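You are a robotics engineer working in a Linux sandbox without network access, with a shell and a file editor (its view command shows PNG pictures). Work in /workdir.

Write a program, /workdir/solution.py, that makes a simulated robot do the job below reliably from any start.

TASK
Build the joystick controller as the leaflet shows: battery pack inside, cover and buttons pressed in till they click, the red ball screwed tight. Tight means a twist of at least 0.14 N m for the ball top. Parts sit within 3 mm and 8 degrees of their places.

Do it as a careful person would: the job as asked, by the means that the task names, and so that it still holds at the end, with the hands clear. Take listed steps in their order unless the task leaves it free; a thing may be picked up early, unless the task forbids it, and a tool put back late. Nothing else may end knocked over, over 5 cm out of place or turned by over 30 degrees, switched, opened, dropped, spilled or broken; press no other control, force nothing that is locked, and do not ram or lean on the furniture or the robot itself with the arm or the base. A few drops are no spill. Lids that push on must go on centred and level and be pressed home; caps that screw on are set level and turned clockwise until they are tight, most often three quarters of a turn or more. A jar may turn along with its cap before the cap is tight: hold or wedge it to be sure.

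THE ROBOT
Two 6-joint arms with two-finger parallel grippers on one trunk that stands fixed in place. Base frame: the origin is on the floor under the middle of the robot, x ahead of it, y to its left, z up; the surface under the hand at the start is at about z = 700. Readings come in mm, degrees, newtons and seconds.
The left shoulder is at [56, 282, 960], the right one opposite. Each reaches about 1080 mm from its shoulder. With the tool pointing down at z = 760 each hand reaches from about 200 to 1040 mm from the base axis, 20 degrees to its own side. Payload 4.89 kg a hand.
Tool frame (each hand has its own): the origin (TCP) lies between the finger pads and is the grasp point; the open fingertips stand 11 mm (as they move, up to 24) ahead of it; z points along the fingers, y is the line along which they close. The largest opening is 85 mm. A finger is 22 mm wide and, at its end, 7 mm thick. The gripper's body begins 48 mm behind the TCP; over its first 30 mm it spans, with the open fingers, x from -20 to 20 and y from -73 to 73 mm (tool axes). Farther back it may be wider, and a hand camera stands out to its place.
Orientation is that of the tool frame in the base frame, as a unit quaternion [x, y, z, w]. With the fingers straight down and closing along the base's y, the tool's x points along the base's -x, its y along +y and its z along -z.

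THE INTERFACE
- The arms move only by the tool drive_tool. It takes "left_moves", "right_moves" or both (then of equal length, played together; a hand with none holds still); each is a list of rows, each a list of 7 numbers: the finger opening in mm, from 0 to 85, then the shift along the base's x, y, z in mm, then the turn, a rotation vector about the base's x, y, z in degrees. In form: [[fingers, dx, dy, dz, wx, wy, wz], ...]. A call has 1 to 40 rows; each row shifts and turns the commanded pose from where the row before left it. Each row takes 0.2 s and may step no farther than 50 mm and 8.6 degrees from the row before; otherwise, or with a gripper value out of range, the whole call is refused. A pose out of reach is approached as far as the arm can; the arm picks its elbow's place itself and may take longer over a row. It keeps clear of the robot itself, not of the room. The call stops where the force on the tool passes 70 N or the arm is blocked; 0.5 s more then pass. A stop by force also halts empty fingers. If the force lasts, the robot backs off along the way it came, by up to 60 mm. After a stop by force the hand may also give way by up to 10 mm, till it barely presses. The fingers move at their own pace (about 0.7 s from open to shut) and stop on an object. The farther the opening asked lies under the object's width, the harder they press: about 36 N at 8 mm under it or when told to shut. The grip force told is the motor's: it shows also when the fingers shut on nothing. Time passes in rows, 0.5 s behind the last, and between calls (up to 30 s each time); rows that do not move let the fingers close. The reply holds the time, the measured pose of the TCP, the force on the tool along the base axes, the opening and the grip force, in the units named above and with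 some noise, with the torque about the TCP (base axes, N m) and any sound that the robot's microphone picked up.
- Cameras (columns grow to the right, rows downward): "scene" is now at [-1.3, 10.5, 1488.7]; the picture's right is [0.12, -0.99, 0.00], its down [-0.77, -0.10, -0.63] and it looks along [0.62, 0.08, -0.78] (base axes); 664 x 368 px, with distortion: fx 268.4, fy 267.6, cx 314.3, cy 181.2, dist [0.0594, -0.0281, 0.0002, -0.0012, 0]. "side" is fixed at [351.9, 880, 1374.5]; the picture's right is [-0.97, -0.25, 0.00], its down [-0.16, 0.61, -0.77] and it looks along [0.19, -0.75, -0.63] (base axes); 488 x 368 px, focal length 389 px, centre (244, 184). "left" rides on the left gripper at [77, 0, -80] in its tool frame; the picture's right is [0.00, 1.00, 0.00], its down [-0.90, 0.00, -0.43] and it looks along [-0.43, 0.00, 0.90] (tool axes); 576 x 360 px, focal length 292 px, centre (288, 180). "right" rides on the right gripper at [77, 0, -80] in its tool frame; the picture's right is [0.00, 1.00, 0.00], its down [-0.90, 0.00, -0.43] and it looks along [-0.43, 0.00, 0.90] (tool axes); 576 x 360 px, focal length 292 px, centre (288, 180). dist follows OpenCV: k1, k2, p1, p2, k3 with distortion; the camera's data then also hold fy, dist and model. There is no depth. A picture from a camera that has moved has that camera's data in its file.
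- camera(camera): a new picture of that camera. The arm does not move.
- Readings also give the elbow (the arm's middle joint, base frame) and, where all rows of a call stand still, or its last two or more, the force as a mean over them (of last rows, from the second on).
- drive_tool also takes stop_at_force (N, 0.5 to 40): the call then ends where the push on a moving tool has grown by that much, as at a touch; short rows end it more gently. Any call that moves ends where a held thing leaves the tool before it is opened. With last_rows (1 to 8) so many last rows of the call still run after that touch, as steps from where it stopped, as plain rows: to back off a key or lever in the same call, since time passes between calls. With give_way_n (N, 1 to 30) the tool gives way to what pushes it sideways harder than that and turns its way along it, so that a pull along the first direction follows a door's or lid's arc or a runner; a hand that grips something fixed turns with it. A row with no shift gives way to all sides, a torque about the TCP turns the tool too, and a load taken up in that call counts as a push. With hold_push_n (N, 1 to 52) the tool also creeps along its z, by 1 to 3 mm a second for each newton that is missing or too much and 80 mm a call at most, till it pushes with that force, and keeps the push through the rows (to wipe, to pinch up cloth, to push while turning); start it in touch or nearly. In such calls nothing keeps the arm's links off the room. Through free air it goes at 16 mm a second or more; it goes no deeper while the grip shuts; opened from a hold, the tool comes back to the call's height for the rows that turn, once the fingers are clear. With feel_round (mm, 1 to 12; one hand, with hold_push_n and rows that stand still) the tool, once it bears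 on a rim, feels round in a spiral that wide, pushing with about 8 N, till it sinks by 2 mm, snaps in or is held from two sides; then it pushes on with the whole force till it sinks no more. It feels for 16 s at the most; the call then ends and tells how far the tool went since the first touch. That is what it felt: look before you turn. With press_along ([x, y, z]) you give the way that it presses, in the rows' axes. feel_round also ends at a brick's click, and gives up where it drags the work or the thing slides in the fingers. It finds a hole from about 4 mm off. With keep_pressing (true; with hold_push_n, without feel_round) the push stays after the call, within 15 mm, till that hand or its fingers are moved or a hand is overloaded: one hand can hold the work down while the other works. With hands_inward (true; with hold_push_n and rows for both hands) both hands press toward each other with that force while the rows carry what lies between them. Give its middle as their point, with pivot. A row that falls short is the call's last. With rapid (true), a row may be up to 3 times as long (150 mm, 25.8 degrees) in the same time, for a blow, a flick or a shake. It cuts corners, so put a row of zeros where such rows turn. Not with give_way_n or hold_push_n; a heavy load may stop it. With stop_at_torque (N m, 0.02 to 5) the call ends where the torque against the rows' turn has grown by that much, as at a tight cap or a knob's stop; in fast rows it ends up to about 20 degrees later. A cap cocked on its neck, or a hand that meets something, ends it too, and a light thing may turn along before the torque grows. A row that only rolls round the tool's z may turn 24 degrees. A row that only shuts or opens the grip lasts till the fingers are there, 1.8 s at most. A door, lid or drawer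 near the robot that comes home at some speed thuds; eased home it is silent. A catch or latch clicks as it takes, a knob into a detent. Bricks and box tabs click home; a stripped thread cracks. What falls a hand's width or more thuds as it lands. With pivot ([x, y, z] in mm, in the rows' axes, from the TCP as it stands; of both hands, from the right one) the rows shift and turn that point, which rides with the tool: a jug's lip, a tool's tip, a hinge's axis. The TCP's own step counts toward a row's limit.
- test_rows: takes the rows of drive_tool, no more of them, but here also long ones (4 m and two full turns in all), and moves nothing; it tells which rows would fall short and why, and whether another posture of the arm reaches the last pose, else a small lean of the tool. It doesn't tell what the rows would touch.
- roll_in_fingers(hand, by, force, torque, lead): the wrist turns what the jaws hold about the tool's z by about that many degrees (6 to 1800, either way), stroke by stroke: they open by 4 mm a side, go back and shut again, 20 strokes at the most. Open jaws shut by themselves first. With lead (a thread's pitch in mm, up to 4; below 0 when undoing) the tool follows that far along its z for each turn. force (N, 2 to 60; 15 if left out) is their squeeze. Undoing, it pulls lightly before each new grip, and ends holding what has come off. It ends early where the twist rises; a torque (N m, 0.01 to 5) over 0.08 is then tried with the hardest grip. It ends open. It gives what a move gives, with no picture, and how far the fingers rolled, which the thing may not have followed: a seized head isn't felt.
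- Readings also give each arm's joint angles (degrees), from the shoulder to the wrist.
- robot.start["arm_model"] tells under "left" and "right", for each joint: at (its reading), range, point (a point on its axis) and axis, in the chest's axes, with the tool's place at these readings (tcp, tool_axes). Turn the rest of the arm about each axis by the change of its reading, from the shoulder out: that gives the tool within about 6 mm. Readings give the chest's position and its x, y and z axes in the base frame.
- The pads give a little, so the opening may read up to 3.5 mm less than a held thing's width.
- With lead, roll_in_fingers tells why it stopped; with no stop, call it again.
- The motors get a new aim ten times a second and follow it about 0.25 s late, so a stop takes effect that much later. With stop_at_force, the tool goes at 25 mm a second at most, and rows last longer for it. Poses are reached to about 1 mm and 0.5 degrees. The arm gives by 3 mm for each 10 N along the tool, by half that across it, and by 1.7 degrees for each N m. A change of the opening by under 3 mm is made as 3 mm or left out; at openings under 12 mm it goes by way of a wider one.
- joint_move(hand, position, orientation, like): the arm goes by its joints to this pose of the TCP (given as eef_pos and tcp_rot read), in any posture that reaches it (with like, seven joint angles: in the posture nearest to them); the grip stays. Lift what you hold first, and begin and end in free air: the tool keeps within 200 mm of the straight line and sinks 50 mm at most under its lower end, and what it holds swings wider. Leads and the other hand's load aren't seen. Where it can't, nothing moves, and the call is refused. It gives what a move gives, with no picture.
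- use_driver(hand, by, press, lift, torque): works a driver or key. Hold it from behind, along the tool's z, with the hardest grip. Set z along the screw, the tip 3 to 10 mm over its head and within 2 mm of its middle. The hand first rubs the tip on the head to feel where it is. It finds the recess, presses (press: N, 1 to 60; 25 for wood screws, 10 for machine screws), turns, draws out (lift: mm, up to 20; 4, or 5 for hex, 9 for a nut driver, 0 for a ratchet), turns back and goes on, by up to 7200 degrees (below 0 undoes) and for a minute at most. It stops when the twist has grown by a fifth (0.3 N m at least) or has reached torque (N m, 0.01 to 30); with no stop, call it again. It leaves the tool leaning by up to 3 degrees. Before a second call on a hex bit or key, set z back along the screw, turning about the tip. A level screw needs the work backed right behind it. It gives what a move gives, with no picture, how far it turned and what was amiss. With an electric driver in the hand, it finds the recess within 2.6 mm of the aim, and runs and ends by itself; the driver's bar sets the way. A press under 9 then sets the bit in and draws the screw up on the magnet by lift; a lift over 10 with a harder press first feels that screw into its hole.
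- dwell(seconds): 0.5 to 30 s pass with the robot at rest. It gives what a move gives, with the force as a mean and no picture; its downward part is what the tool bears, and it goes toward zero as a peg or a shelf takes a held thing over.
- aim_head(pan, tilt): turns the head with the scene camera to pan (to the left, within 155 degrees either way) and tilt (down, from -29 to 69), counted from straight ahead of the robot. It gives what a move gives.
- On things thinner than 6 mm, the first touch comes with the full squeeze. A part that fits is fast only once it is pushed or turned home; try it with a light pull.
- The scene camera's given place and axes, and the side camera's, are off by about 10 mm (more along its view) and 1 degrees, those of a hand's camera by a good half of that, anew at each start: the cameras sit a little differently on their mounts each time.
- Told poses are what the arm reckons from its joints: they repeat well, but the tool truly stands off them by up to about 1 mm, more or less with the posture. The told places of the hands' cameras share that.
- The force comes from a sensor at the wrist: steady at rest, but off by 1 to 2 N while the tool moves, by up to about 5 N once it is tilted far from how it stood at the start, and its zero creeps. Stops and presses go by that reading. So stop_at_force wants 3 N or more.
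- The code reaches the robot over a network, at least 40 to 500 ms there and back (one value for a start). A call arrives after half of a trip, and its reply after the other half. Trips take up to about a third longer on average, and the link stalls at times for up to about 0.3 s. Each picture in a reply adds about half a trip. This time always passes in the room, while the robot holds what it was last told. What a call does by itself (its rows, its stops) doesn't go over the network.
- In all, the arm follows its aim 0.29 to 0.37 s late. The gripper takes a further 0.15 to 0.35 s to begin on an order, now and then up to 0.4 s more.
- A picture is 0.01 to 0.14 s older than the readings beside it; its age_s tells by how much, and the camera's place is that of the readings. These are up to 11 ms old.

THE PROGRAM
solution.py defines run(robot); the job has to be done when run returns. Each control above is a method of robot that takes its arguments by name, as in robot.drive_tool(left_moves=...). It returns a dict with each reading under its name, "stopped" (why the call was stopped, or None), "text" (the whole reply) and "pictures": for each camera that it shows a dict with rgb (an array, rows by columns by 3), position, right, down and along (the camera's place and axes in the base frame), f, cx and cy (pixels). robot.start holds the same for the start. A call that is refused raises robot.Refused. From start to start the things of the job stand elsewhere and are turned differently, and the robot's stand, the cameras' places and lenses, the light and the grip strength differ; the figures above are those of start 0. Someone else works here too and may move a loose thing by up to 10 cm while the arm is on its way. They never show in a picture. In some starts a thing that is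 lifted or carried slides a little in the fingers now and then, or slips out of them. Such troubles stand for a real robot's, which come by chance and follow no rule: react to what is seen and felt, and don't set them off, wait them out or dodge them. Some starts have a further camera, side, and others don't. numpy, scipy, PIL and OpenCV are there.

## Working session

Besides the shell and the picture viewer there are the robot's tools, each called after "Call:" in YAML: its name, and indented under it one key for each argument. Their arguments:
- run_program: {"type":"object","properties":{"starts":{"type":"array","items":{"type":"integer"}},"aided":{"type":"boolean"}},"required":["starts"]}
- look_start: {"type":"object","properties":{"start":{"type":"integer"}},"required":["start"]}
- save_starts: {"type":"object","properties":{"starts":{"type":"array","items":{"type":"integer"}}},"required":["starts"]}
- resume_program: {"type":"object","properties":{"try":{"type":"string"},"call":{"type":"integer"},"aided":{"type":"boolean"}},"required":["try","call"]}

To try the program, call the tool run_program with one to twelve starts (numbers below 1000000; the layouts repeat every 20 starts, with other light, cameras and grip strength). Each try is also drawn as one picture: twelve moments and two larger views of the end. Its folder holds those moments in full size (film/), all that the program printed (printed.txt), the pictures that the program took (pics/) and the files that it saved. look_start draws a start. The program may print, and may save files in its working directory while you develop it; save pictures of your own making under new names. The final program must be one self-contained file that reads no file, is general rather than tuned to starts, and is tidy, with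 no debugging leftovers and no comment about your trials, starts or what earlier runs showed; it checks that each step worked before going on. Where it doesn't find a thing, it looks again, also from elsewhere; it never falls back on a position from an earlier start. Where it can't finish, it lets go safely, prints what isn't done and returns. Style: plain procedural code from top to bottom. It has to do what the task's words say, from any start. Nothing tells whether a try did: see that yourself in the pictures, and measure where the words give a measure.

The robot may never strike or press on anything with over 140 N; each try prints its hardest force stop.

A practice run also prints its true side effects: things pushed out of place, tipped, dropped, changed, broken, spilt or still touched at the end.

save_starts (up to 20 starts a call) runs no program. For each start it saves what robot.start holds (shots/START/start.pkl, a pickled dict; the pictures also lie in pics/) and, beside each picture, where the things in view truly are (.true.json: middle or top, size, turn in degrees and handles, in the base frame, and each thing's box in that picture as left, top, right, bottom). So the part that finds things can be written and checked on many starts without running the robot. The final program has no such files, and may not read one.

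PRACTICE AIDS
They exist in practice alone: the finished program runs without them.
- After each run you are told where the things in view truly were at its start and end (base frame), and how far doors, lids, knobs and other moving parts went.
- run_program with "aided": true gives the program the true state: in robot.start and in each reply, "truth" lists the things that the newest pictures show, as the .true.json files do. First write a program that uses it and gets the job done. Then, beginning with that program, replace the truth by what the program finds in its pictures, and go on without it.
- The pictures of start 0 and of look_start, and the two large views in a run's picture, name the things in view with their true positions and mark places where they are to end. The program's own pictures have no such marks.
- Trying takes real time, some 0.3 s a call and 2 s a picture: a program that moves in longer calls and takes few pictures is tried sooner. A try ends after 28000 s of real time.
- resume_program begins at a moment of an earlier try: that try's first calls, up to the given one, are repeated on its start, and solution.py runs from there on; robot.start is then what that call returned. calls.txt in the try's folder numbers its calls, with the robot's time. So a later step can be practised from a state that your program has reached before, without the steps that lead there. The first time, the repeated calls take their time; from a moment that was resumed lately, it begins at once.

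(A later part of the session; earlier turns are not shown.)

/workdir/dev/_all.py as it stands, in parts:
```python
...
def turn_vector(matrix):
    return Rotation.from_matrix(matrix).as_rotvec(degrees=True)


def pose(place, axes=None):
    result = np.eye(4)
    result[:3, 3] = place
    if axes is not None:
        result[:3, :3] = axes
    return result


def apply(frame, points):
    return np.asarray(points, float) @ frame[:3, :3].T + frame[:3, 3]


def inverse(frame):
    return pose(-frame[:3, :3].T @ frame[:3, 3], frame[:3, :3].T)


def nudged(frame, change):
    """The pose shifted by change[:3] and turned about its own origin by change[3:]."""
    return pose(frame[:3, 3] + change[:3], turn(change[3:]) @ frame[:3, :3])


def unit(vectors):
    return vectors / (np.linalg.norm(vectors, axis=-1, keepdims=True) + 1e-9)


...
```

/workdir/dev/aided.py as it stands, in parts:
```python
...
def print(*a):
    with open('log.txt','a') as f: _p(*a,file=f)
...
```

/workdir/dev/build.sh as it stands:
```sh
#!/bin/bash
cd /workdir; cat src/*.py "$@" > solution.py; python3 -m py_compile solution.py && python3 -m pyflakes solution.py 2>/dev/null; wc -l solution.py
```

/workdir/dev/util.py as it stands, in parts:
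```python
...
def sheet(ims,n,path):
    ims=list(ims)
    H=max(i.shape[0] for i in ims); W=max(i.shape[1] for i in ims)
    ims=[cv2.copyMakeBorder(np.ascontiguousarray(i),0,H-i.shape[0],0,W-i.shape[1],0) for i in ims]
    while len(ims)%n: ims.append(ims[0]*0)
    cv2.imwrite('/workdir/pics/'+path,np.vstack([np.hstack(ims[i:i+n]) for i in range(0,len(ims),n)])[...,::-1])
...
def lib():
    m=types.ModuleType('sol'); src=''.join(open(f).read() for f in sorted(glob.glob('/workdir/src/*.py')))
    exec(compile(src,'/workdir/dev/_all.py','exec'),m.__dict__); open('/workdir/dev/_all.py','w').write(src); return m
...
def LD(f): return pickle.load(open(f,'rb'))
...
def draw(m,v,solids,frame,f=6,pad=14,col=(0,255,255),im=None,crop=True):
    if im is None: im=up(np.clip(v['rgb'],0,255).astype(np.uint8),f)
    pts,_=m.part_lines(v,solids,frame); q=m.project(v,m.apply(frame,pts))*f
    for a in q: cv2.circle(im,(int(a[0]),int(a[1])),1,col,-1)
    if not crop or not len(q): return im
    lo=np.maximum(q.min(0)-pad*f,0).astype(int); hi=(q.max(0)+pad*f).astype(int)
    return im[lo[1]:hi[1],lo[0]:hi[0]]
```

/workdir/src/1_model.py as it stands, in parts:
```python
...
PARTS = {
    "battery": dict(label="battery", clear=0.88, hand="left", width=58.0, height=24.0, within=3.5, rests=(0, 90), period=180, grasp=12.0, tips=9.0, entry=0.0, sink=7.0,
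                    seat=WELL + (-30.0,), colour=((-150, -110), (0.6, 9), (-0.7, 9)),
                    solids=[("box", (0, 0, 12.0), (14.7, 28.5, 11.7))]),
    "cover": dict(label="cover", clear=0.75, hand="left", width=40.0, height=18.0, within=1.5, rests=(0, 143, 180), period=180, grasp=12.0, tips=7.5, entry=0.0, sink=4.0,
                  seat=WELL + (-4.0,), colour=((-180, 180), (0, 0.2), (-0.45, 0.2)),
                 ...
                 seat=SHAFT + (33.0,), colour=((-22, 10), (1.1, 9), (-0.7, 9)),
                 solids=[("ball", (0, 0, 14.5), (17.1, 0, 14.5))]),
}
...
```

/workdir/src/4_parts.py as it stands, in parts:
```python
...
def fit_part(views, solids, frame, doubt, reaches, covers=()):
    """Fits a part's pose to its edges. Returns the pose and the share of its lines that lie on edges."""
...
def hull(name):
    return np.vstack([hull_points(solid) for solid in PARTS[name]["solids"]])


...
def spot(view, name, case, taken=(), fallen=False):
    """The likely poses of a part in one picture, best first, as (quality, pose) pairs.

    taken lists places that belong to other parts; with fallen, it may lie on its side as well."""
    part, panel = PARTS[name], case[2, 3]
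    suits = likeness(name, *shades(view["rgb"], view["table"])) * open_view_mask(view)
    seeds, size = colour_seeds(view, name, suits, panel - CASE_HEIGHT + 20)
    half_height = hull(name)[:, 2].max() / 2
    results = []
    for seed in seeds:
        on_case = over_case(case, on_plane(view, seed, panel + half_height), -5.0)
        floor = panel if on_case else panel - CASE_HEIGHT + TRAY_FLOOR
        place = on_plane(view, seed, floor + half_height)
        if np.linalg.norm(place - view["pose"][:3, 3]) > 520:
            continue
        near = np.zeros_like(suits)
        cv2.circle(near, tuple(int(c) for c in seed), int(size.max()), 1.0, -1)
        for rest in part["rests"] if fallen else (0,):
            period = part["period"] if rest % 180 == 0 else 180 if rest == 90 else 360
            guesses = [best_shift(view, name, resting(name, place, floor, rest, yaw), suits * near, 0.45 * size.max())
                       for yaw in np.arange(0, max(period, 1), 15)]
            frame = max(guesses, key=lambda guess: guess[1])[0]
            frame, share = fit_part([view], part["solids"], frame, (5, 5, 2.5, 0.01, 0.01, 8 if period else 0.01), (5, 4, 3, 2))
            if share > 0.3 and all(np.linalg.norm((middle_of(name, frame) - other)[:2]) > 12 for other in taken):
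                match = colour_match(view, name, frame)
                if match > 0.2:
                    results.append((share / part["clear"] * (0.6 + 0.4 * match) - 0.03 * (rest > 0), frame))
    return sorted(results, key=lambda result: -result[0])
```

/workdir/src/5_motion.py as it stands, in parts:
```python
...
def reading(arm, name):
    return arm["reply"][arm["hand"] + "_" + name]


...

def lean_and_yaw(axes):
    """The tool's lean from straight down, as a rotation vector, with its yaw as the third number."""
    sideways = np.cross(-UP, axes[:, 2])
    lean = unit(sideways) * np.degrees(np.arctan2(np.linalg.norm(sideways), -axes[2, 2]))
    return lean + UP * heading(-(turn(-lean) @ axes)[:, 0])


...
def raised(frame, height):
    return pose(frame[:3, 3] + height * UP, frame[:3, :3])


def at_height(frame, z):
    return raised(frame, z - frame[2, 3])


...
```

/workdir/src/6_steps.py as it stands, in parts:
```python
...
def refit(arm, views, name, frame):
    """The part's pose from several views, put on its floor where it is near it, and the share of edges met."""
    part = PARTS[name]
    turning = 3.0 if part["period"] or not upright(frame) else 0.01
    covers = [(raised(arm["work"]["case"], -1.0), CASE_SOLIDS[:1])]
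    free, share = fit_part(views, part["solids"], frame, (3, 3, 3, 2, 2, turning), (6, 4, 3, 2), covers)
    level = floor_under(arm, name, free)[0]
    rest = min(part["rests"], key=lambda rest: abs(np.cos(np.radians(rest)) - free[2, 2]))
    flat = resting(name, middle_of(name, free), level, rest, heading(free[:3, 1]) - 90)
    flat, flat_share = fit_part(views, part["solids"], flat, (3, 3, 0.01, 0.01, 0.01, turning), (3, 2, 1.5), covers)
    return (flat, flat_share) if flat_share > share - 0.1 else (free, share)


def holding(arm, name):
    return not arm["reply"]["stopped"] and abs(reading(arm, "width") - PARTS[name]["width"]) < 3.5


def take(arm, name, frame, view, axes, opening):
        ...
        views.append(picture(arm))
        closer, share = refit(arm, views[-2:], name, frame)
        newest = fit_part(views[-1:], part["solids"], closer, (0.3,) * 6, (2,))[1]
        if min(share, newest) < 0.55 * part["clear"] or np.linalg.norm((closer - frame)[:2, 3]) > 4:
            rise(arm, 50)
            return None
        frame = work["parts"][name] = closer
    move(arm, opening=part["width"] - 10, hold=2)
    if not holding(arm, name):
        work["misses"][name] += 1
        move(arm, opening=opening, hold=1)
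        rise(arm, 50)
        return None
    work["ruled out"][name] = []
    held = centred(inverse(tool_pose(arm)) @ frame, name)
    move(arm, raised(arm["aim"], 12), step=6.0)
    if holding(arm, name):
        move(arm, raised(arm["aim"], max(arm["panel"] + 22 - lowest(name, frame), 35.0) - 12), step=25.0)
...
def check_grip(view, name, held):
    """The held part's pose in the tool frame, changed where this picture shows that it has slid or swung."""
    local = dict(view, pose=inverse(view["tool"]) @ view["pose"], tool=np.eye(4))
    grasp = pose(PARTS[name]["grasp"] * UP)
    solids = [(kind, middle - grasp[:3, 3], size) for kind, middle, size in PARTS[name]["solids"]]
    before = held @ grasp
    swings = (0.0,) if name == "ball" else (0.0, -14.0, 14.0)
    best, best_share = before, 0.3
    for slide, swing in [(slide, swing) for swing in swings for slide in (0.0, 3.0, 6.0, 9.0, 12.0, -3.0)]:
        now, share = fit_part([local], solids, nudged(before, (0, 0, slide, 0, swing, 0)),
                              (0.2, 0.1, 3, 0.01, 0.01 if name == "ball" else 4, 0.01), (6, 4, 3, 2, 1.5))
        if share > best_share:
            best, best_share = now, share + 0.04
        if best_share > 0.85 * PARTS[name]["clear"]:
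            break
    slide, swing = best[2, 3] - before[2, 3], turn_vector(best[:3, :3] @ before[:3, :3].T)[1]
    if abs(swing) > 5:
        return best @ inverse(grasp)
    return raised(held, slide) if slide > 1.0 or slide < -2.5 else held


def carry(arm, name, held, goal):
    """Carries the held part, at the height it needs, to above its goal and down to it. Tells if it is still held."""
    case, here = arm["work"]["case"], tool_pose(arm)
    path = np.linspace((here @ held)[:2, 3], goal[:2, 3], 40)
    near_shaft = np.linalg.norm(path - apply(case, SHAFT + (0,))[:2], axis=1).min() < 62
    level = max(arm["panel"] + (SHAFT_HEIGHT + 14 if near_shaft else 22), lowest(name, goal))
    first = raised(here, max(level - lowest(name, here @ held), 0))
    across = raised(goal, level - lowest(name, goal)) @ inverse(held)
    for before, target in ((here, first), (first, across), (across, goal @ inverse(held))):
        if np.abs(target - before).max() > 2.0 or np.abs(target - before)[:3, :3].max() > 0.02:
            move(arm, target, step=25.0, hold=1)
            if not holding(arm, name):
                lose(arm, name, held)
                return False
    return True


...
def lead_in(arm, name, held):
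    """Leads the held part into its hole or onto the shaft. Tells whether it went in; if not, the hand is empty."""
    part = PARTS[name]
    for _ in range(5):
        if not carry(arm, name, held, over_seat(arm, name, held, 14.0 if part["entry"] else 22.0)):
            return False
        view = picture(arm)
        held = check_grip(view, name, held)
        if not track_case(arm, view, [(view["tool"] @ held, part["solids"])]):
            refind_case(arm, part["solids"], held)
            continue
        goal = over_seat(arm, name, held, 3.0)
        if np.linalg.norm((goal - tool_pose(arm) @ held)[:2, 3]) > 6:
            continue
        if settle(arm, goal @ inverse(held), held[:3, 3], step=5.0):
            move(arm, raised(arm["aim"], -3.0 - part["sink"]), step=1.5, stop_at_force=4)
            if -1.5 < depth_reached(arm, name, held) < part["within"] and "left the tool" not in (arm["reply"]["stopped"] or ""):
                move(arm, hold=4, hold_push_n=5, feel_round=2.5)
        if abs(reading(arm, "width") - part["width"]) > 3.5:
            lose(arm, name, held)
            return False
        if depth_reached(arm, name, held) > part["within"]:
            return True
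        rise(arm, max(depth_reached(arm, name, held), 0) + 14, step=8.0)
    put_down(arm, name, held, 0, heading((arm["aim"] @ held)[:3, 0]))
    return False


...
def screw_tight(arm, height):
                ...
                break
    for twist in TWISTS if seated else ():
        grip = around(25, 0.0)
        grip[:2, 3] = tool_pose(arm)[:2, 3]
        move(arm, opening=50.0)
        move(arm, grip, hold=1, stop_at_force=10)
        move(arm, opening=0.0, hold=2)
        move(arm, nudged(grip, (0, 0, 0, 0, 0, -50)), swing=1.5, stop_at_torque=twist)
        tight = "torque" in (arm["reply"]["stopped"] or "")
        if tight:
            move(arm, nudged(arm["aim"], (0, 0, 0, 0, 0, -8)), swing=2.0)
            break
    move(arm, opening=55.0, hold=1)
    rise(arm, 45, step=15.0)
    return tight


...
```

```bash
cd /workdir && cat dev/util.py | head -70; python3 - <<'EOF'
import json,glob
f=sorted(glob.glob('/workdir/shots/0/pics/*left.true.json'))[0]
d=json.load(open(f))
for t in (d if isinstance(d,list) else d.get('things',d)):
    print({k:v for k,v in t.items() if k in('name','size','centre','foot_top_z')})
EOF
```

```text
import pickle, json, glob, numpy as np, cv2
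def start(s): return pickle.load(open(f'/workdir/shots/{s}/start.pkl','rb'))
def truth(s):
    T={}
    for f in glob.glob(f'/workdir/shots/{s}/pics/*.true.json'):
        for t in json.load(open(f))['things']: T[t['name']]=t
    return T
def loadpic(path):
    p=json.load(open(path[:-4]+'.json'))
    for k in ('position','right','down','along','dist'):
        if k in p: p[k]=np.array(p[k],float)
    p['rgb']=cv2.imread(path)[...,::-1].copy()
    return p
def project(p,X):
    X=np.asarray(X,float)-p['position']
    z=X@p['along']; x=X@p['right']/z; y=X@p['down']/z
    if 'dist' in p:
        k1,k2,p1,p2,k3=p['dist']; r2=x*x+y*y; g=1+k1*r2+k2*r2*r2+k3*r2**3
        x,y=x*g+2*p1*x*y+p2*(r2+2*x*x), y*g+p1*(r2+2*y*y)+2*p2*x*y
    return np.stack([p['cx']+p['f']*x,p['cy']+p.get('fy',p['f'])*y],-1)
def back(p,uv,z):
    uv=np.asarray(uv,float)
    d=p['along']+((uv[...,0:1]-p['cx'])/p['f'])*p['right']+((uv[...,1:2]-p['cy'])/p['f'])*p['down']
    return p['position']+d*((z-p['position'][2])/d[...,2:3])
def P(run,n): return pickle.load(open(glob.glob(f'/workdir/runs/{run}*/{n}.pkl')[0],'rb'))
def up(im,f=2): return cv2.resize(np.ascontiguousarray(im),None,fx=f,fy=f,interpolation=cv2.INTER_CUBIC)
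def sheet(ims,n,path):
    ims=list(ims)
    H=max(i.shape[0] for i in ims); W=max(i.shape[1] for i in ims)
    ims=[cv2.copyMakeBorder(np.ascontiguousarray(i),0,H-i.shape[0],0,W-i.shape[1],0) for i in ims]
    while len(ims)%n: ims.append(ims[0]*0)
    cv2.imwrite('/workdir/pics/'+path,np.vstack([np.hstack(ims[i:i+n]) for i in range(0,len(ims),n)])[...,::-1])
def rectify(p,cx,cy,z,hx,hy,s):
    xs=cx+hx-(np.arange(int(2*hx*s))+0.5)/s; ys=cy+hy-(np.arange(int(2*hy*s))+0.5)/s
    Y,X=np.meshgrid(ys,xs)
    q=(project(p,np.stack([X,Y,X*0+z],-1))-0.5).astype(np.float32)
    return cv2.remap(p['rgb'],q[...,0],q[...,1],cv2.INTER_CUBIC)
import types, os, time
from scipy.spatial.transform import Rotation as Rot
np.set_printoptions(suppress=True,precision=2,linewidth=170)
def lib():
    m=types.ModuleType('sol'); src=''.join(open(f).read() for f in sorted(glob.glob('/workdir/src/*.py')))
    exec(compile(src,'/workdir/dev/_all.py','exec'),m.__dict__); open('/workdir/dev/_all.py','w').write(src); return m
AIDED=sorted(glob.glob('/workdir/runs/009_*')+glob.glob('/workdir/runs/010_*'),key=lambda d:int(d.split('start')[1]))
def LD(f): return pickle.load(open(f,'rb'))
def V(m,d,mount=None):
    if mount is None: mount=m.pose(m.CAMERA_AT,m.CAMERA_AXES)
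    return m.make_view(d['pic'],m.pose(d['pos'],Rot.from_quat(d['rot']).as_matrix()),d['w'],mount)
def TR(d): return {t['name']:t for t in d['truth'] or []}
MOUNTS=pickle.load(open('/workdir/dev/mounts.pkl','rb')) if os.path.exists('/workdir/dev/mounts.pkl') else {}
NAMES={'battery':'battery pack','cover':'battery cover','white':'small white arcade button','pink':'small pink arcade button','sleeve':'lever sleeve','washer':'dust washer','ball':'ball top'}
NAMES.update({k:k+' arcade button' for k in 'red yellow green blue orange teal'.split()})
def HAND(n): return 'right' if 'button' in NAMES[n] else 'left'
def SN(run): return int(run.split('start')[1])
def PV(m,run,n,k,i=-1):
    fs=sorted(glob.glob(f"{run}/*_{NAMES[n].replace(' ','_')}_{k}.pkl"))
    if not fs: return None,None
    d=LD(fs[i]); v=V(m,d,MOUNTS[SN(run),HAND(n)][0]); v['table']=MOUNTS[SN(run),HAND(n)][2]; return v,TR(d)
def draw(m,v,solids,frame,f=6,pad=14,col=(0,255,255),im=None,crop=True):
    if im is None: im=up(np.clip(v['rgb'],0,255).astype(np.uint8),f)
    pts,_=m.part_lines(v,solids,frame); q=m.project(v,m.apply(frame,pts))*f
    for a in q: cv2.circle(im,(int(a[0]),int(a[1])),1,col,-1)
    if not crop or not len(q): return im
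    lo=np.maximum(q.min(0)-pad*f,0).astype(int); hi=(q.max(0)+pad*f).astype(int)
    return im[lo[1]:hi[1],lo[0]:hi[0]]
{'name': 'battery pack', 'centre': [640.0, 375.0, 717.0], 'size': [58.0, 30.0, 24.0], 'foot_top_z': [705.0, 729.0]}
{'name': 'lever sleeve', 'centre': [462.0, 519.0, 716.0], 'size': [14.0, 14.0, 33.0], 'foot_top_z': [700.0, 733.0]}
{'name': 'dust washer', 'centre': [535.0, 335.0, 714.0], 'size': [40.0, 40.0, 3.0], 'foot_top_z': [713.0, 716.0]}
{'name': 'red arcade button', 'centre': [585.0, -153.0, 721.0], 'size': [34.0, 34.0, 32.0], 'foot_top_z': [705.0, 737.0]}
{'name': 'yellow arcade button', 'centre': [727.0, -221.0, 721.0], 'size': [34.0, 34.0, 32.0], 'foot_top_z': [705.0, 737.0]}
{'name': 'green arcade button', 'centre': [652.0, -147.0, 721.0], 'size': [34.0, 34.0, 32.0], 'foot_top_z': [705.0, 737.0]}
{'name': 'blue arcade button', 'centre': [659.0, -227.0, 721.0], 'size': [34.0, 34.0, 32.0], 'foot_top_z': [705.0, 737.0]}
{'name': 'orange arcade button', 'centre': [591.0, -233.0, 721.0], 'size': [34.0, 34.0, 32.0], 'foot_top_z': [705.0, 737.0]}
{'name': 'teal arcade button', 'centre': [517.0, -158.0, 721.0], 'size': [34.0, 34.0, 32.0], 'foot_top_z': [705.0, 737.0]}
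{'name': 'small white arcade button', 'centre': [524.0, -238.0, 721.0], 'size': [28.0, 28.0, 32.0], 'foot_top_z': [705.0, 737.0]}
{'name': 'small pink arcade button', 'centre': [720.0, -141.0, 721.0], 'size': [28.0, 28.0, 32.0], 'foot_top_z': [705.0, 737.0]}
{'name': 'battery cover', 'centre': [720.0, 375.0, 714.0], 'size': [70.0, 42.0, 18.0], 'foot_top_z': [705.0, 723.0]}
{'name': 'ball top', 'centre': [587.0, 375.0, 721.0], 'size': [35.0, 35.0, 32.0], 'foot_top_z': [705.0, 737.0]}
{'name': 'button tray', 'centre': [622.0, -190.0, 706.0], 'size': [200.0, 300.0, 12.0], 'foot_top_z': [700.0, 712.0]}
{'name': 'lever parts tray', 'centre': [625.0, 375.0, 708.0], 'size': [200.0, 300.0, 17.0], 'foot_top_z': [700.0, 717.0]}
{'name': 'joystick controller case', 'centre': [640.0, 100.0, 748.0], 'size': [270.0, 190.0, 96.0], 'foot_top_z': [700.0, 796.0]}
```

```bash
cd /workdir && cat >> dev/util.py <<'EOF'
def RV(run,n):
    """view n of a hooked run -> (view, dict with work, panel, mount)"""
    d=LD(glob.glob(f'/workdir/runs/{run}/v{n:03d}.pkl')[0]); v=dict(d['view']); v['rgb']=cv2.imdecode(d['jpg'],1).astype(np.float32); v.pop('open',None); return v,d
def ARM(d,hand): return dict(work=d['work'],panel=d['panel'],mount=d['mount'],hand=hand,table=d['view']['table'])
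EOF
cat > dev/t30.py <<'EOF'
import sys; sys.path.insert(0,'/workdir/dev')
from util import *
import re
m=lib(); ims=[]
for run in ('017_start9','017_start4','017_start7','017_start11','013_start1','013_start5'):
    t=open(f'/workdir/runs/{run}/log.txt').read()
    i=t.index('> take  ball'); ns=[int(x) for x in re.findall(r'picture (\d+)',t[i:])[:2]]
    vs=[RV(run,n)[0] for n in ns]; d=RV(run,ns[1])[1]; fr=d['work']['parts']['ball']
    print(run,ns,fr[:3,3],d['panel']-48)
    for r in (17.1,17.3,17.5):
        sol=[('ball',(0,0,14.5),(r,0,14.5))]
        out=[]
        for vv in (vs,vs[:1],vs[1:]):
            f,s=m.fit_part(vv,sol,fr,(3,3,3,.01,.01,.01),(6,4,3,2,1.5)); out.append('%s %.2f'%(f[:3,3].round(1),s))
        f,s=m.fit_part(vs,sol,m.at_height(fr,d['panel']-48),(3,3,.01,.01,.01,.01),(6,4,3,2,1.5)); out.append('flat %s %.2f'%(f[:3,3].round(1),s))
        print('  ',r,*out)
    ims.append(cv2.resize(draw(m,vs[1],sol,f,f=3),(400,400)))
sheet(ims,3,'c.png')
EOF
python3 dev/t30.py
```

```text
017_start9 [74, 75] [590.62 294.22 704.62] 704.6225928564064
   17.1 [589.1 294.4 706.7] 0.87 [590.3 294.3 705.3] 0.85 [588.8 294.4 706.9] 0.94 flat [590.8 294.2 704.6] 0.70
   17.3 [589.7 294.4 705.7] 0.88 [591.1 294.3 703.9] 0.85 [589.7 294.4 705.8] 0.94 flat [590.6 294.4 704.6] 0.91
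   17.5 [590.6 294.4 704.7] 0.89 [591.9 294.3 702.5] 0.85 [590.6 294.4 704.7] 0.92 flat [590.6 294.4 704.6] 0.89
017_start4 [77, 78] [636.54 325.11 704.69] 704.6914556543348
   17.1 [636.8 325.  704.4] 0.86 [637.1 325.2 704. ] 1.00 [634.1 324.7 706.5] 0.97 flat [636.5 325.  704.7] 0.92
   17.3 [636.1 324.9 704.6] 0.68 [638.  325.2 702.6] 1.00 [635.  324.8 705.5] 0.97 flat [636.  324.9 704.7] 0.68
   17.5 [636.  324.9 704.4] 0.77 [638.9 325.3 701.3] 1.00 [635.9 324.8 704.4] 0.96 flat [635.7 324.9 704.7] 0.76
017_start7 [74, 75] [587.5  374.59 704.8 ] 704.8010345753719
   17.1 [586.5 374.7 706.1] 0.81 [587.6 374.7 704.8] 1.00 [585.5 374.6 706.9] 0.96 flat [587.7 374.6 704.8] 0.87
   17.3 [586.5 374.7 705.7] 0.84 [588.5 374.7 703.4] 1.00 [586.3 374.7 705.9] 0.97 flat [587.6 374.7 704.8] 0.85
   17.5 [587.3 374.8 704.7] 0.82 [589.3 374.8 702. ] 1.00 [587.2 374.7 704.9] 0.97 flat [587.2 374.8 704.8] 0.85
017_start11 [75, 76] [588.18 325.41 705.78] 705.7749990141733
   17.1 [586.7 325.4 707.3] 0.77 [588.  325.4 706.3] 1.00 [585.8 325.3 708. ] 0.99 flat [588.2 325.4 705.8] 0.91
   17.3 [587.1 325.4 706.5] 0.91 [588.8 325.4 704.9] 1.00 [586.6 325.4 706.9] 1.00 flat [588.  325.4 705.8] 0.88
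   17.5 [587.7 325.4 705.6] 0.90 [589.6 325.4 703.5] 1.00 [587.4 325.4 705.9] 0.99 flat [587.6 325.4 705.8] 0.92
013_start1 [25, 26] [637.43 275.06 705.19] 705.1883975608704
   17.1 [637.1 275.1 705.7] 0.80 [637.6 275.1 705. ] 0.97 [635.5 275.3 706.5] 0.88 flat [637.4 275.1 705.2] 0.81
   17.3 [637.8 275.2 704.6] 0.70 [638.4 275.1 703.7] 0.97 [636.3 275.4 705.6] 0.86 flat [637.5 275.2 705.2] 0.78
   17.5 [637.3 275.4 704.5] 0.76 [639.2 275.1 702.4] 0.97 [637.  275.4 704.7] 0.83 flat [636.8 275.4 705.2] 0.65
013_start5 [23, 24] [536.6  275.71 705.6 ] 705.601224774667
   17.1 [535.4 275.7 706.5] 0.79 [537.2 275.5 704.8] 0.95 [535.9 275.7 707.4] 0.69 flat [536.5 275.7 705.6] 0.70
   17.3 [536.1 275.8 705.6] 0.80 [538.1 275.5 703.5] 0.94 [536.7 275.8 706.4] 0.71 flat [536.1 275.8 705.6] 0.79
   17.5 [536.9 275.8 704.7] 0.76 [539.  275.5 702.1] 0.97 [537.6 275.8 705.4] 0.72 flat [536.2 275.9 705.6] 0.70
```

View /workdir/pics/c.png

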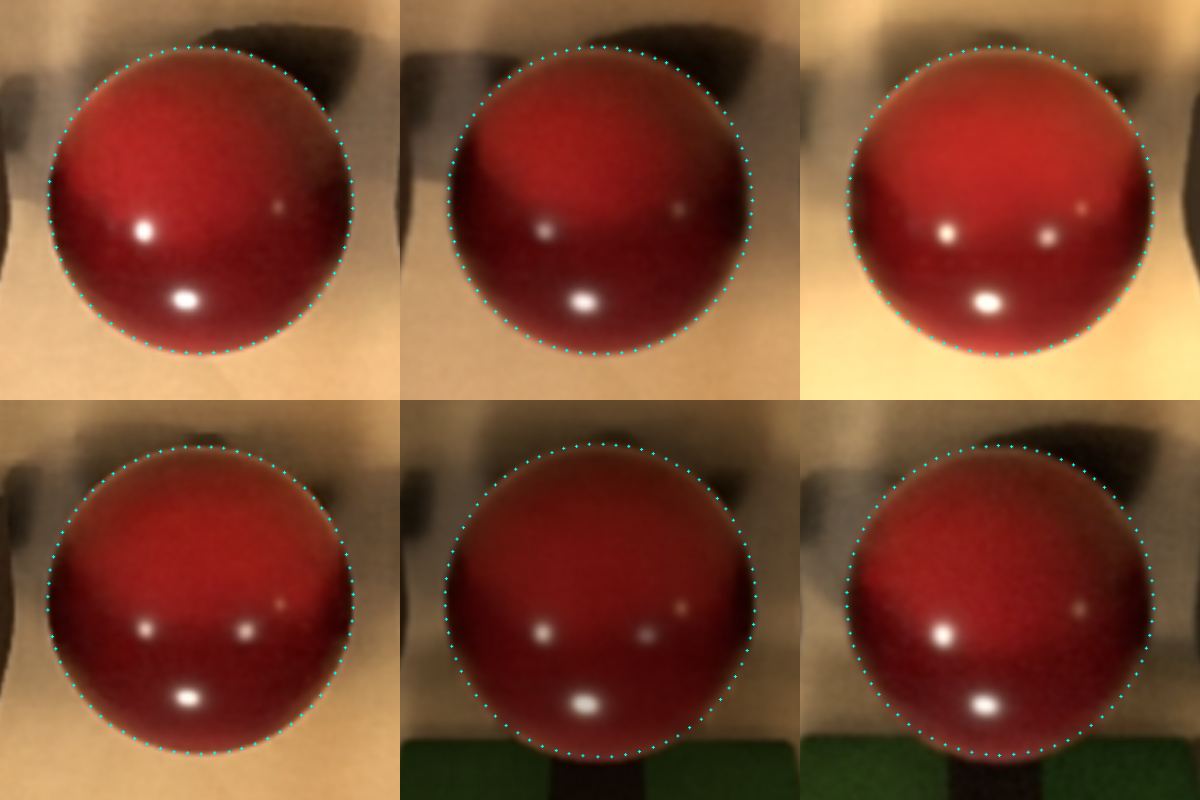

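```bash
cd /workdir && for r in runs/017_* runs/012*; do echo $r; grep -E "< take =|< check_grip" $r/log.txt | sed 's/ \+/ /g' | awk '/take/{t=$0; sub(/.*= /,"",t)} /check_grip/{c=$0; sub(/.*= /,"",c); n=$3; if (c!=t) print "  CHANGED", n, t, "->", c; else printf "%s:%s ", n, substr(t,2,index(t,"]")-1)} END{print ""}'; done; sed -n '/fit_in  cover/,/< lead_in/p' runs/017_start4/log.txt | tail -28 | cut -c1-260
```

```text
runs/017_start11
battery:[-0.5 -0. 29.9] cover:[-0.6 0. 31. ] white:[ 0.4 0. 38.5] pink:[-0.2 0. 38.4] red:[ 0.3 0. 37.3] yellow:[ 0.2 0. 37.7] green:[-0.3 0. 37.6] blue:[ 0. 0. 37.5] orange:[ 0.9 -0. 37.7] teal:[-0.7 0. 37.2] sleeve:[ 0.8 -0. 38.1] washer:[-1. 0. 16.9] ball:[-0.2 -0. 26.7] 
runs/017_start4
battery:[ 0.3 -0. 30.1]   CHANGED cover P[ 1.7 0. 30.1] z[-0.01 0. -1. ] y0.0 -> P[ 0.8 0. 29.2] z[ 0.09 0. -1. ] y-0.0
  CHANGED cover P[ 1.7 0. 30.1] z[-0.01 0. -1. ] y0.0 -> P[ 2. -0. 29.5] z[-0. 0. -1.] y-0.0
white:[ 0.8 0. 37.5] pink:[ 0.2 0. 38.3] red:[ 0.4 0. 36.9] yellow:[-0. -0. 38.3] green:[-0.5 0. 38. ] blue:[ 0.4 -0. 37.5] orange:[ 0.1 -0. 39.2] teal:[ 0. -0. 36.9] sleeve:[-0.7 0. 38.6] washer:[-0.4 0. 17.7] ball:[-1.9 -0. 26.9] 
runs/017_start7
battery:[-0.3 0. 29.9] cover:[-0.6 0. 30.2] white:[-0.2 0. 38.3] pink:[ 1.2 0. 37.8] red:[ 0.6 -0. 37.9] yellow:[ 0. 0. 38.6] green:[ 0. -0. 37.] blue:[-0.1 0. 37.9] orange:[-0.1 0. 37.9] teal:[-0.5 -0. 37.6] sleeve:[-0.9 -0. 37.5] washer:[ 0.7 -0. 16.5] ball:[ 0.1 0. 27. ] 
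runs/017_start9
battery:[ 1.8 0. 29.8] cover:[ 0.3 0. 30.5] white:[ 0. 0. 38.5] pink:[ 0.5 0. 38.8] red:[ 1.1 0. 38.1] yellow:[ 0.2 0. 37. ] green:[-0. 0. 37.9] blue:[-0. 0. 38.3] orange:[-0.5 -0. 36.9] teal:[ 0.8 -0. 38.2] sleeve:[ 0.6 -0. 38. ] washer:[-0.2 0. 18.5] ball:[ 2. -0. 25.7] ball:[ 2. -0. 25.7] ball:[ 2. -0. 25.7] ball:[ 2. -0. 25.7] ball:[ 2. -0. 25.7] ball:[ 1.9 0. 25.7] ball:[ 1.9 0. 25.7] ball:[ 1.9 0. 25.7]   CHANGED ball P[ 1.9 0. 25.7] z[ 0. 0. -1.] y0.0 -> P[ 1.9 0. 26.8] z[ 0. 0. -1.] y0.0

runs/012_start1
  CHANGED battery P[-0. -0. 28.4] z[ 0. 0. -1.] y0.0 -> P[ 0.1 0. 29.5] z[-0.05 0. -1. ] y-0.0
  CHANGED cover P[ 0.3 -0. 29.7] z[-0. 0. -1.] y0.0 -> P[-0.4 -0. 29.7] z[-0. 0. -1.] y-0.0
  CHANGED white P[-0.1 -0. 37.9] z[ 0. 0. -1.] y0.0 -> P[-0.3 0.1 37.9] z[ 0. 0. -1.] y0.0
  CHANGED pink P[-0.3 0. 37. ] z[ 0.01 0. -1. ] y0.0 -> P[-0.4 0.1 37. ] z[ 0.01 0. -1. ] y0.0
  CHANGED red P[ 0.3 0. 38.6] z[ 0. 0. -1.] y0.0 -> P[ 0.2 0.1 38.6] z[ 0. 0. -1.] y0.0
  CHANGED yellow P[ 0.1 -0. 37.5] z[ 0. -0. -1.] y0.0 -> P[ 0.2 0.1 37.5] z[ 0. 0. -1.] y-0.0
  CHANGED green P[-0.2 0. 38.2] z[-0. 0. -1.] y0.0 -> P[-0.2 0.1 38.2] z[ 0. 0. -1.] y-0.0
  CHANGED blue P[ 0.3 -0. 38.4] z[ 0. -0. -1.] y0.0 -> P[ 0.1 0.1 38.4] z[ 0. 0. -1.] y-0.0
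  CHANGED orange P[-0.9 0. 37.9] z[ 0. -0. -1.] y0.0 -> P[-1. 0.1 37.9] z[ 0. 0. -1.] y0.0
  CHANGED teal P[ 0.5 -0. 37.5] z[-0. 0. -1.] y0.0 -> P[ 0.7 0.1 37.5] z[ 0. 0. -1.] y-0.0

  > lead_in  cover P[ 1.7  0.  30.1] z[-0.01  0.   -1.  ] y0.0
   > carry  cover P[ 1.7  0.  30.1] z[-0.01  0.   -1.  ] y0.0 P[756.9 120.  774.7] z[0. 0. 1.] y0.6
    . drive l (30.0, array([ -11.7, -204. ,    1.8,    0. ,   -0.3,   -0.2]))  at [758.5, 119.9, 805.1] F [0.8, -0.6, 0.0] w 40.0 t 112.0
   < carry = True
   picture 20
   < check_grip cover = P[ 0.8  0.  29.2] z[ 0.09  0.   -1.  ] y-0.0
     case P[689.5  48.9 752.7] z[0. 0. 1.] y0.6 share 0.99
   < track_case = True
   . drive l (30.0, array([  1.8,  -0.4, -20.1,  -0.1,   5.5,  -0. ]))  at [760.6, 120.2, 785.3] F [-0.5, -0.5, 0.4] w 40.0 t 115.1
   . drive l (30.0, array([-0.3, -0.4,  0. ,  0. ,  0. ,  0. ]))  at [760.5, 120.1, 785.4] F [-0.4, -0.4, 0.4] w 40.0 t 116.3
   . drive l (30.0, array([-0.2, -0.4,  0. ,  0. ,  0. ,  0. ]))  at [760.4, 119.1, 785.2] F [0.0, -0.4, 0.0] w 40.0 t 117.6
   . drive l (30.0, array([-0.1,  0.3,  0. ,  0. ,  0. ,  0. ]))  at [760.4, 119.2, 785.2] F [0.2, -0.6, 0.0] w 40.0 t 118.8
   . drive l (30.0, array([-0.1,  0.3,  0. ,  0. ,  0. ,  0. ]))  at [760.1, 119.6, 785.0] F [-0.8, 0.0, -0.3] w 40.0 t 120.1
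   . drive l (30.0, array([ 0.,  0., -7.,  0.,  0.,  0.])) {'stop_at_force': 4} at [760.7, 119.6, 782.3] F [0.3, -1.3, 1.2] w 40.0 t 121.9
   . drive l (30.0, array([0., 0., 0., 0., 0., 0.])) {'hold_push_n': 5, 'feel_round': 2.5} at [760.1, 119.8, 781.8] F [-0.5, -0.9, 6.5] w 40.0 t 139.4 the left tool went since the first touch: [-0.1, 0.3, -0.4]
   . drive l (30.0, array([ 0.,  0., 14.,  0.,  0.,  0.]))  at [759.7, 120.4, 792.5] F [-0.1, -0.7, -0.2] w 40.0 t 140.6
   . drive l (30.0, array([ 0.4, -0.6,  3.3,  0.1, -0.2, -0. ]))  at [760.3, 119.4, 796.2] F [0.0, -0.5, 0.2] w 40.0 t 141.7
   > carry  cover P[ 0.8  0.  29.2] z[ 0.09  0.   -1.  ] y-0.0 P[756.8 119.6 774.7] z[0. 0. 1.] y0.6
    . drive l (30.0, array([ 0.2, -0.4,  8.2, -0.1,  0.2,  0. ]))  at [760.4, 119.2, 804.5] F [0.0, -0.7, -0.5] w 40.0 t 142.9
   < carry = True
   picture 21
   < check_grip cover = P[ 2.  -0.  29.5] z[-0.  0. -1.] y-0.0
     case P[688.8  48.7 752.7] z[0. 0. 1.] y0.8 share 0.99
   < track_case = True
   . drive l (30.0, array([ -2.5,   0.3, -18.8,  -0.1,  -6.2,   0.2]))  at [757.9, 119.2, 785.6] F [0.4, -0.5, 0.7] w 40.0 t 145.9
   . drive l (30.0, array([0. , 0.3, 0. , 0. , 0. , 0. ]))  at [757.9, 119.3, 785.6] F [0.4, -0.6, 0.5] w 40.0 t 147.2
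   . drive l (30.0, array([ 0.,  0., -7.,  0.,  0.,  0.])) {'stop_at_force': 4} at [758.2, 119.4, 780.1] F [-0.2, -0.8, 2.8] w 40.0 t 149.0
  < lead_in = True
```

```bash
cd /workdir && python3 - <<'EOF'
s=open('src/6_steps.py').read()
s=s.replace('''    return (flat, flat_share) if flat_share > share - 0.1 else (free, share)''','''    alike = np.abs(apply(flat, hull(name))[:, 2].max() - apply(free, hull(name))[:, 2].max()) < 2.5 and flat[:3, 2] @ free[:3, 2] > 0.997
    return (flat, max(flat_share, share)) if alike or flat_share > share - 0.1 else (free, share)''')
s=s.replace('''    return not arm["reply"]["stopped"] and abs(reading(arm, "width") - PARTS[name]["width"]) < 3.5''','''    return not stopped_by(arm, "left the tool") and abs(reading(arm, "width") - PARTS[name]["width"]) < 3.5''')
s=s.replace('''"left the tool" not in (arm["reply"]["stopped"] or "")''','holding(arm, name)')
s=s.replace('''        if abs(reading(arm, "width") - part["width"]) > 3.5:
            lose''','''        if not holding(arm, name):
            lose''')
s=s.replace('''"torque" in (arm["reply"]["stopped"] or "")''','stopped_by(arm, "torque")')
a=s.index('    swings = (0.0,) if name == "ball"'); b=s.index('def carry(')
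s=s[:a]+'''    results = []
    for swings, doubt in ((0.0,), 0.01), ((0.0, -14.0, 14.0), 0.01 if name == "ball" else 4.0):
        best = (before, 0.3)
        for slide, swing in [(slide, swing) for swing in swings for slide in (0.0, 3.0, 6.0, 9.0, 12.0, -3.0)]:
            now, share = fit_part([local], solids, nudged(before, (0, 0, slide, 0, swing, 0)), (0.2, 0.1, 3, 0.01, doubt, 0.01), (6, 4, 3, 2, 1.5))
            if share > best[1] + 0.04:
                best = (now, share)
            if best[1] > 0.85 * PARTS[name]["clear"]:
                break
        results.append(best)
    (slid, slid_share), (swung, swung_share) = results
    if swung_share > slid_share + 0.12 and abs(turn_vector(swung[:3, :3] @ before[:3, :3].T)[1]) > 4:
        return swung @ inverse(grasp)
    slide = slid[2, 3] - before[2, 3]
    return raised(held, slide) if slide > 1.0 or slide < -2.5 else held


'''+s[b:]
open('src/6_steps.py','w').write(s)
s=open('src/5_motion.py').read()
s=s.replace('''def lean_and_yaw(''','''def stopped_by(arm, words):
    return words in (arm["reply"]["stopped"] or "")


def lean_and_yaw(''')
open('src/5_motion.py','w').write(s)
s=open('src/1_model.py').read()
s=s.replace('(17.1, 0, 14.5)','(17.4, 0, 14.5)')
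open('src/1_model.py','w').write(s)
EOF
cat > dev/t31.py <<'EOF'
import sys; sys.path.insert(0,'/workdir/dev')
from util import *
import re
m=lib()
def parse(txt):
    p=np.array(re.search(r'P\[([^\]]*)\]',txt).group(1).split(),float); z=np.array(re.search(r'z\[([^\]]*)\]',txt).group(1).split(),float)
    z=m.unit(z); y=np.array([0,1.,0]); return m.pose(p,np.stack([np.cross(y,z),y,z],-1))
for run in sorted(glob.glob('/workdir/runs/'+sys.argv[1])):
    t=open(run+'/log.txt').read(); out=[]
    for mm in re.finditer(r'> lead_in +(\w+) (.*)\n(?:.*\n)*? +picture (\d+)',t):
        name,held,n=mm.group(1),parse(mm.group(2)),int(mm.group(3))
        v,d=RV(run.split('/')[-1],n)
        now=m.check_grip(v,name,held)
        sl=now[2,3]-held[2,3]; sw=m.turn_vector(now[:3,:3]@held[:3,:3].T)[1]
        if abs(sl)>0.01 or abs(sw)>0.01: out.append('%s slide %.1f swing %.1f'%(name,sl,sw))
    print(run[-14:],out)
EOF
python3 dev/t31.py '017*'; dev/build.sh dev/hook.py
```

```text
ns/017_start11 []
uns/017_start4 []
uns/017_start7 []
uns/017_start9 []
1321 solution.py
```

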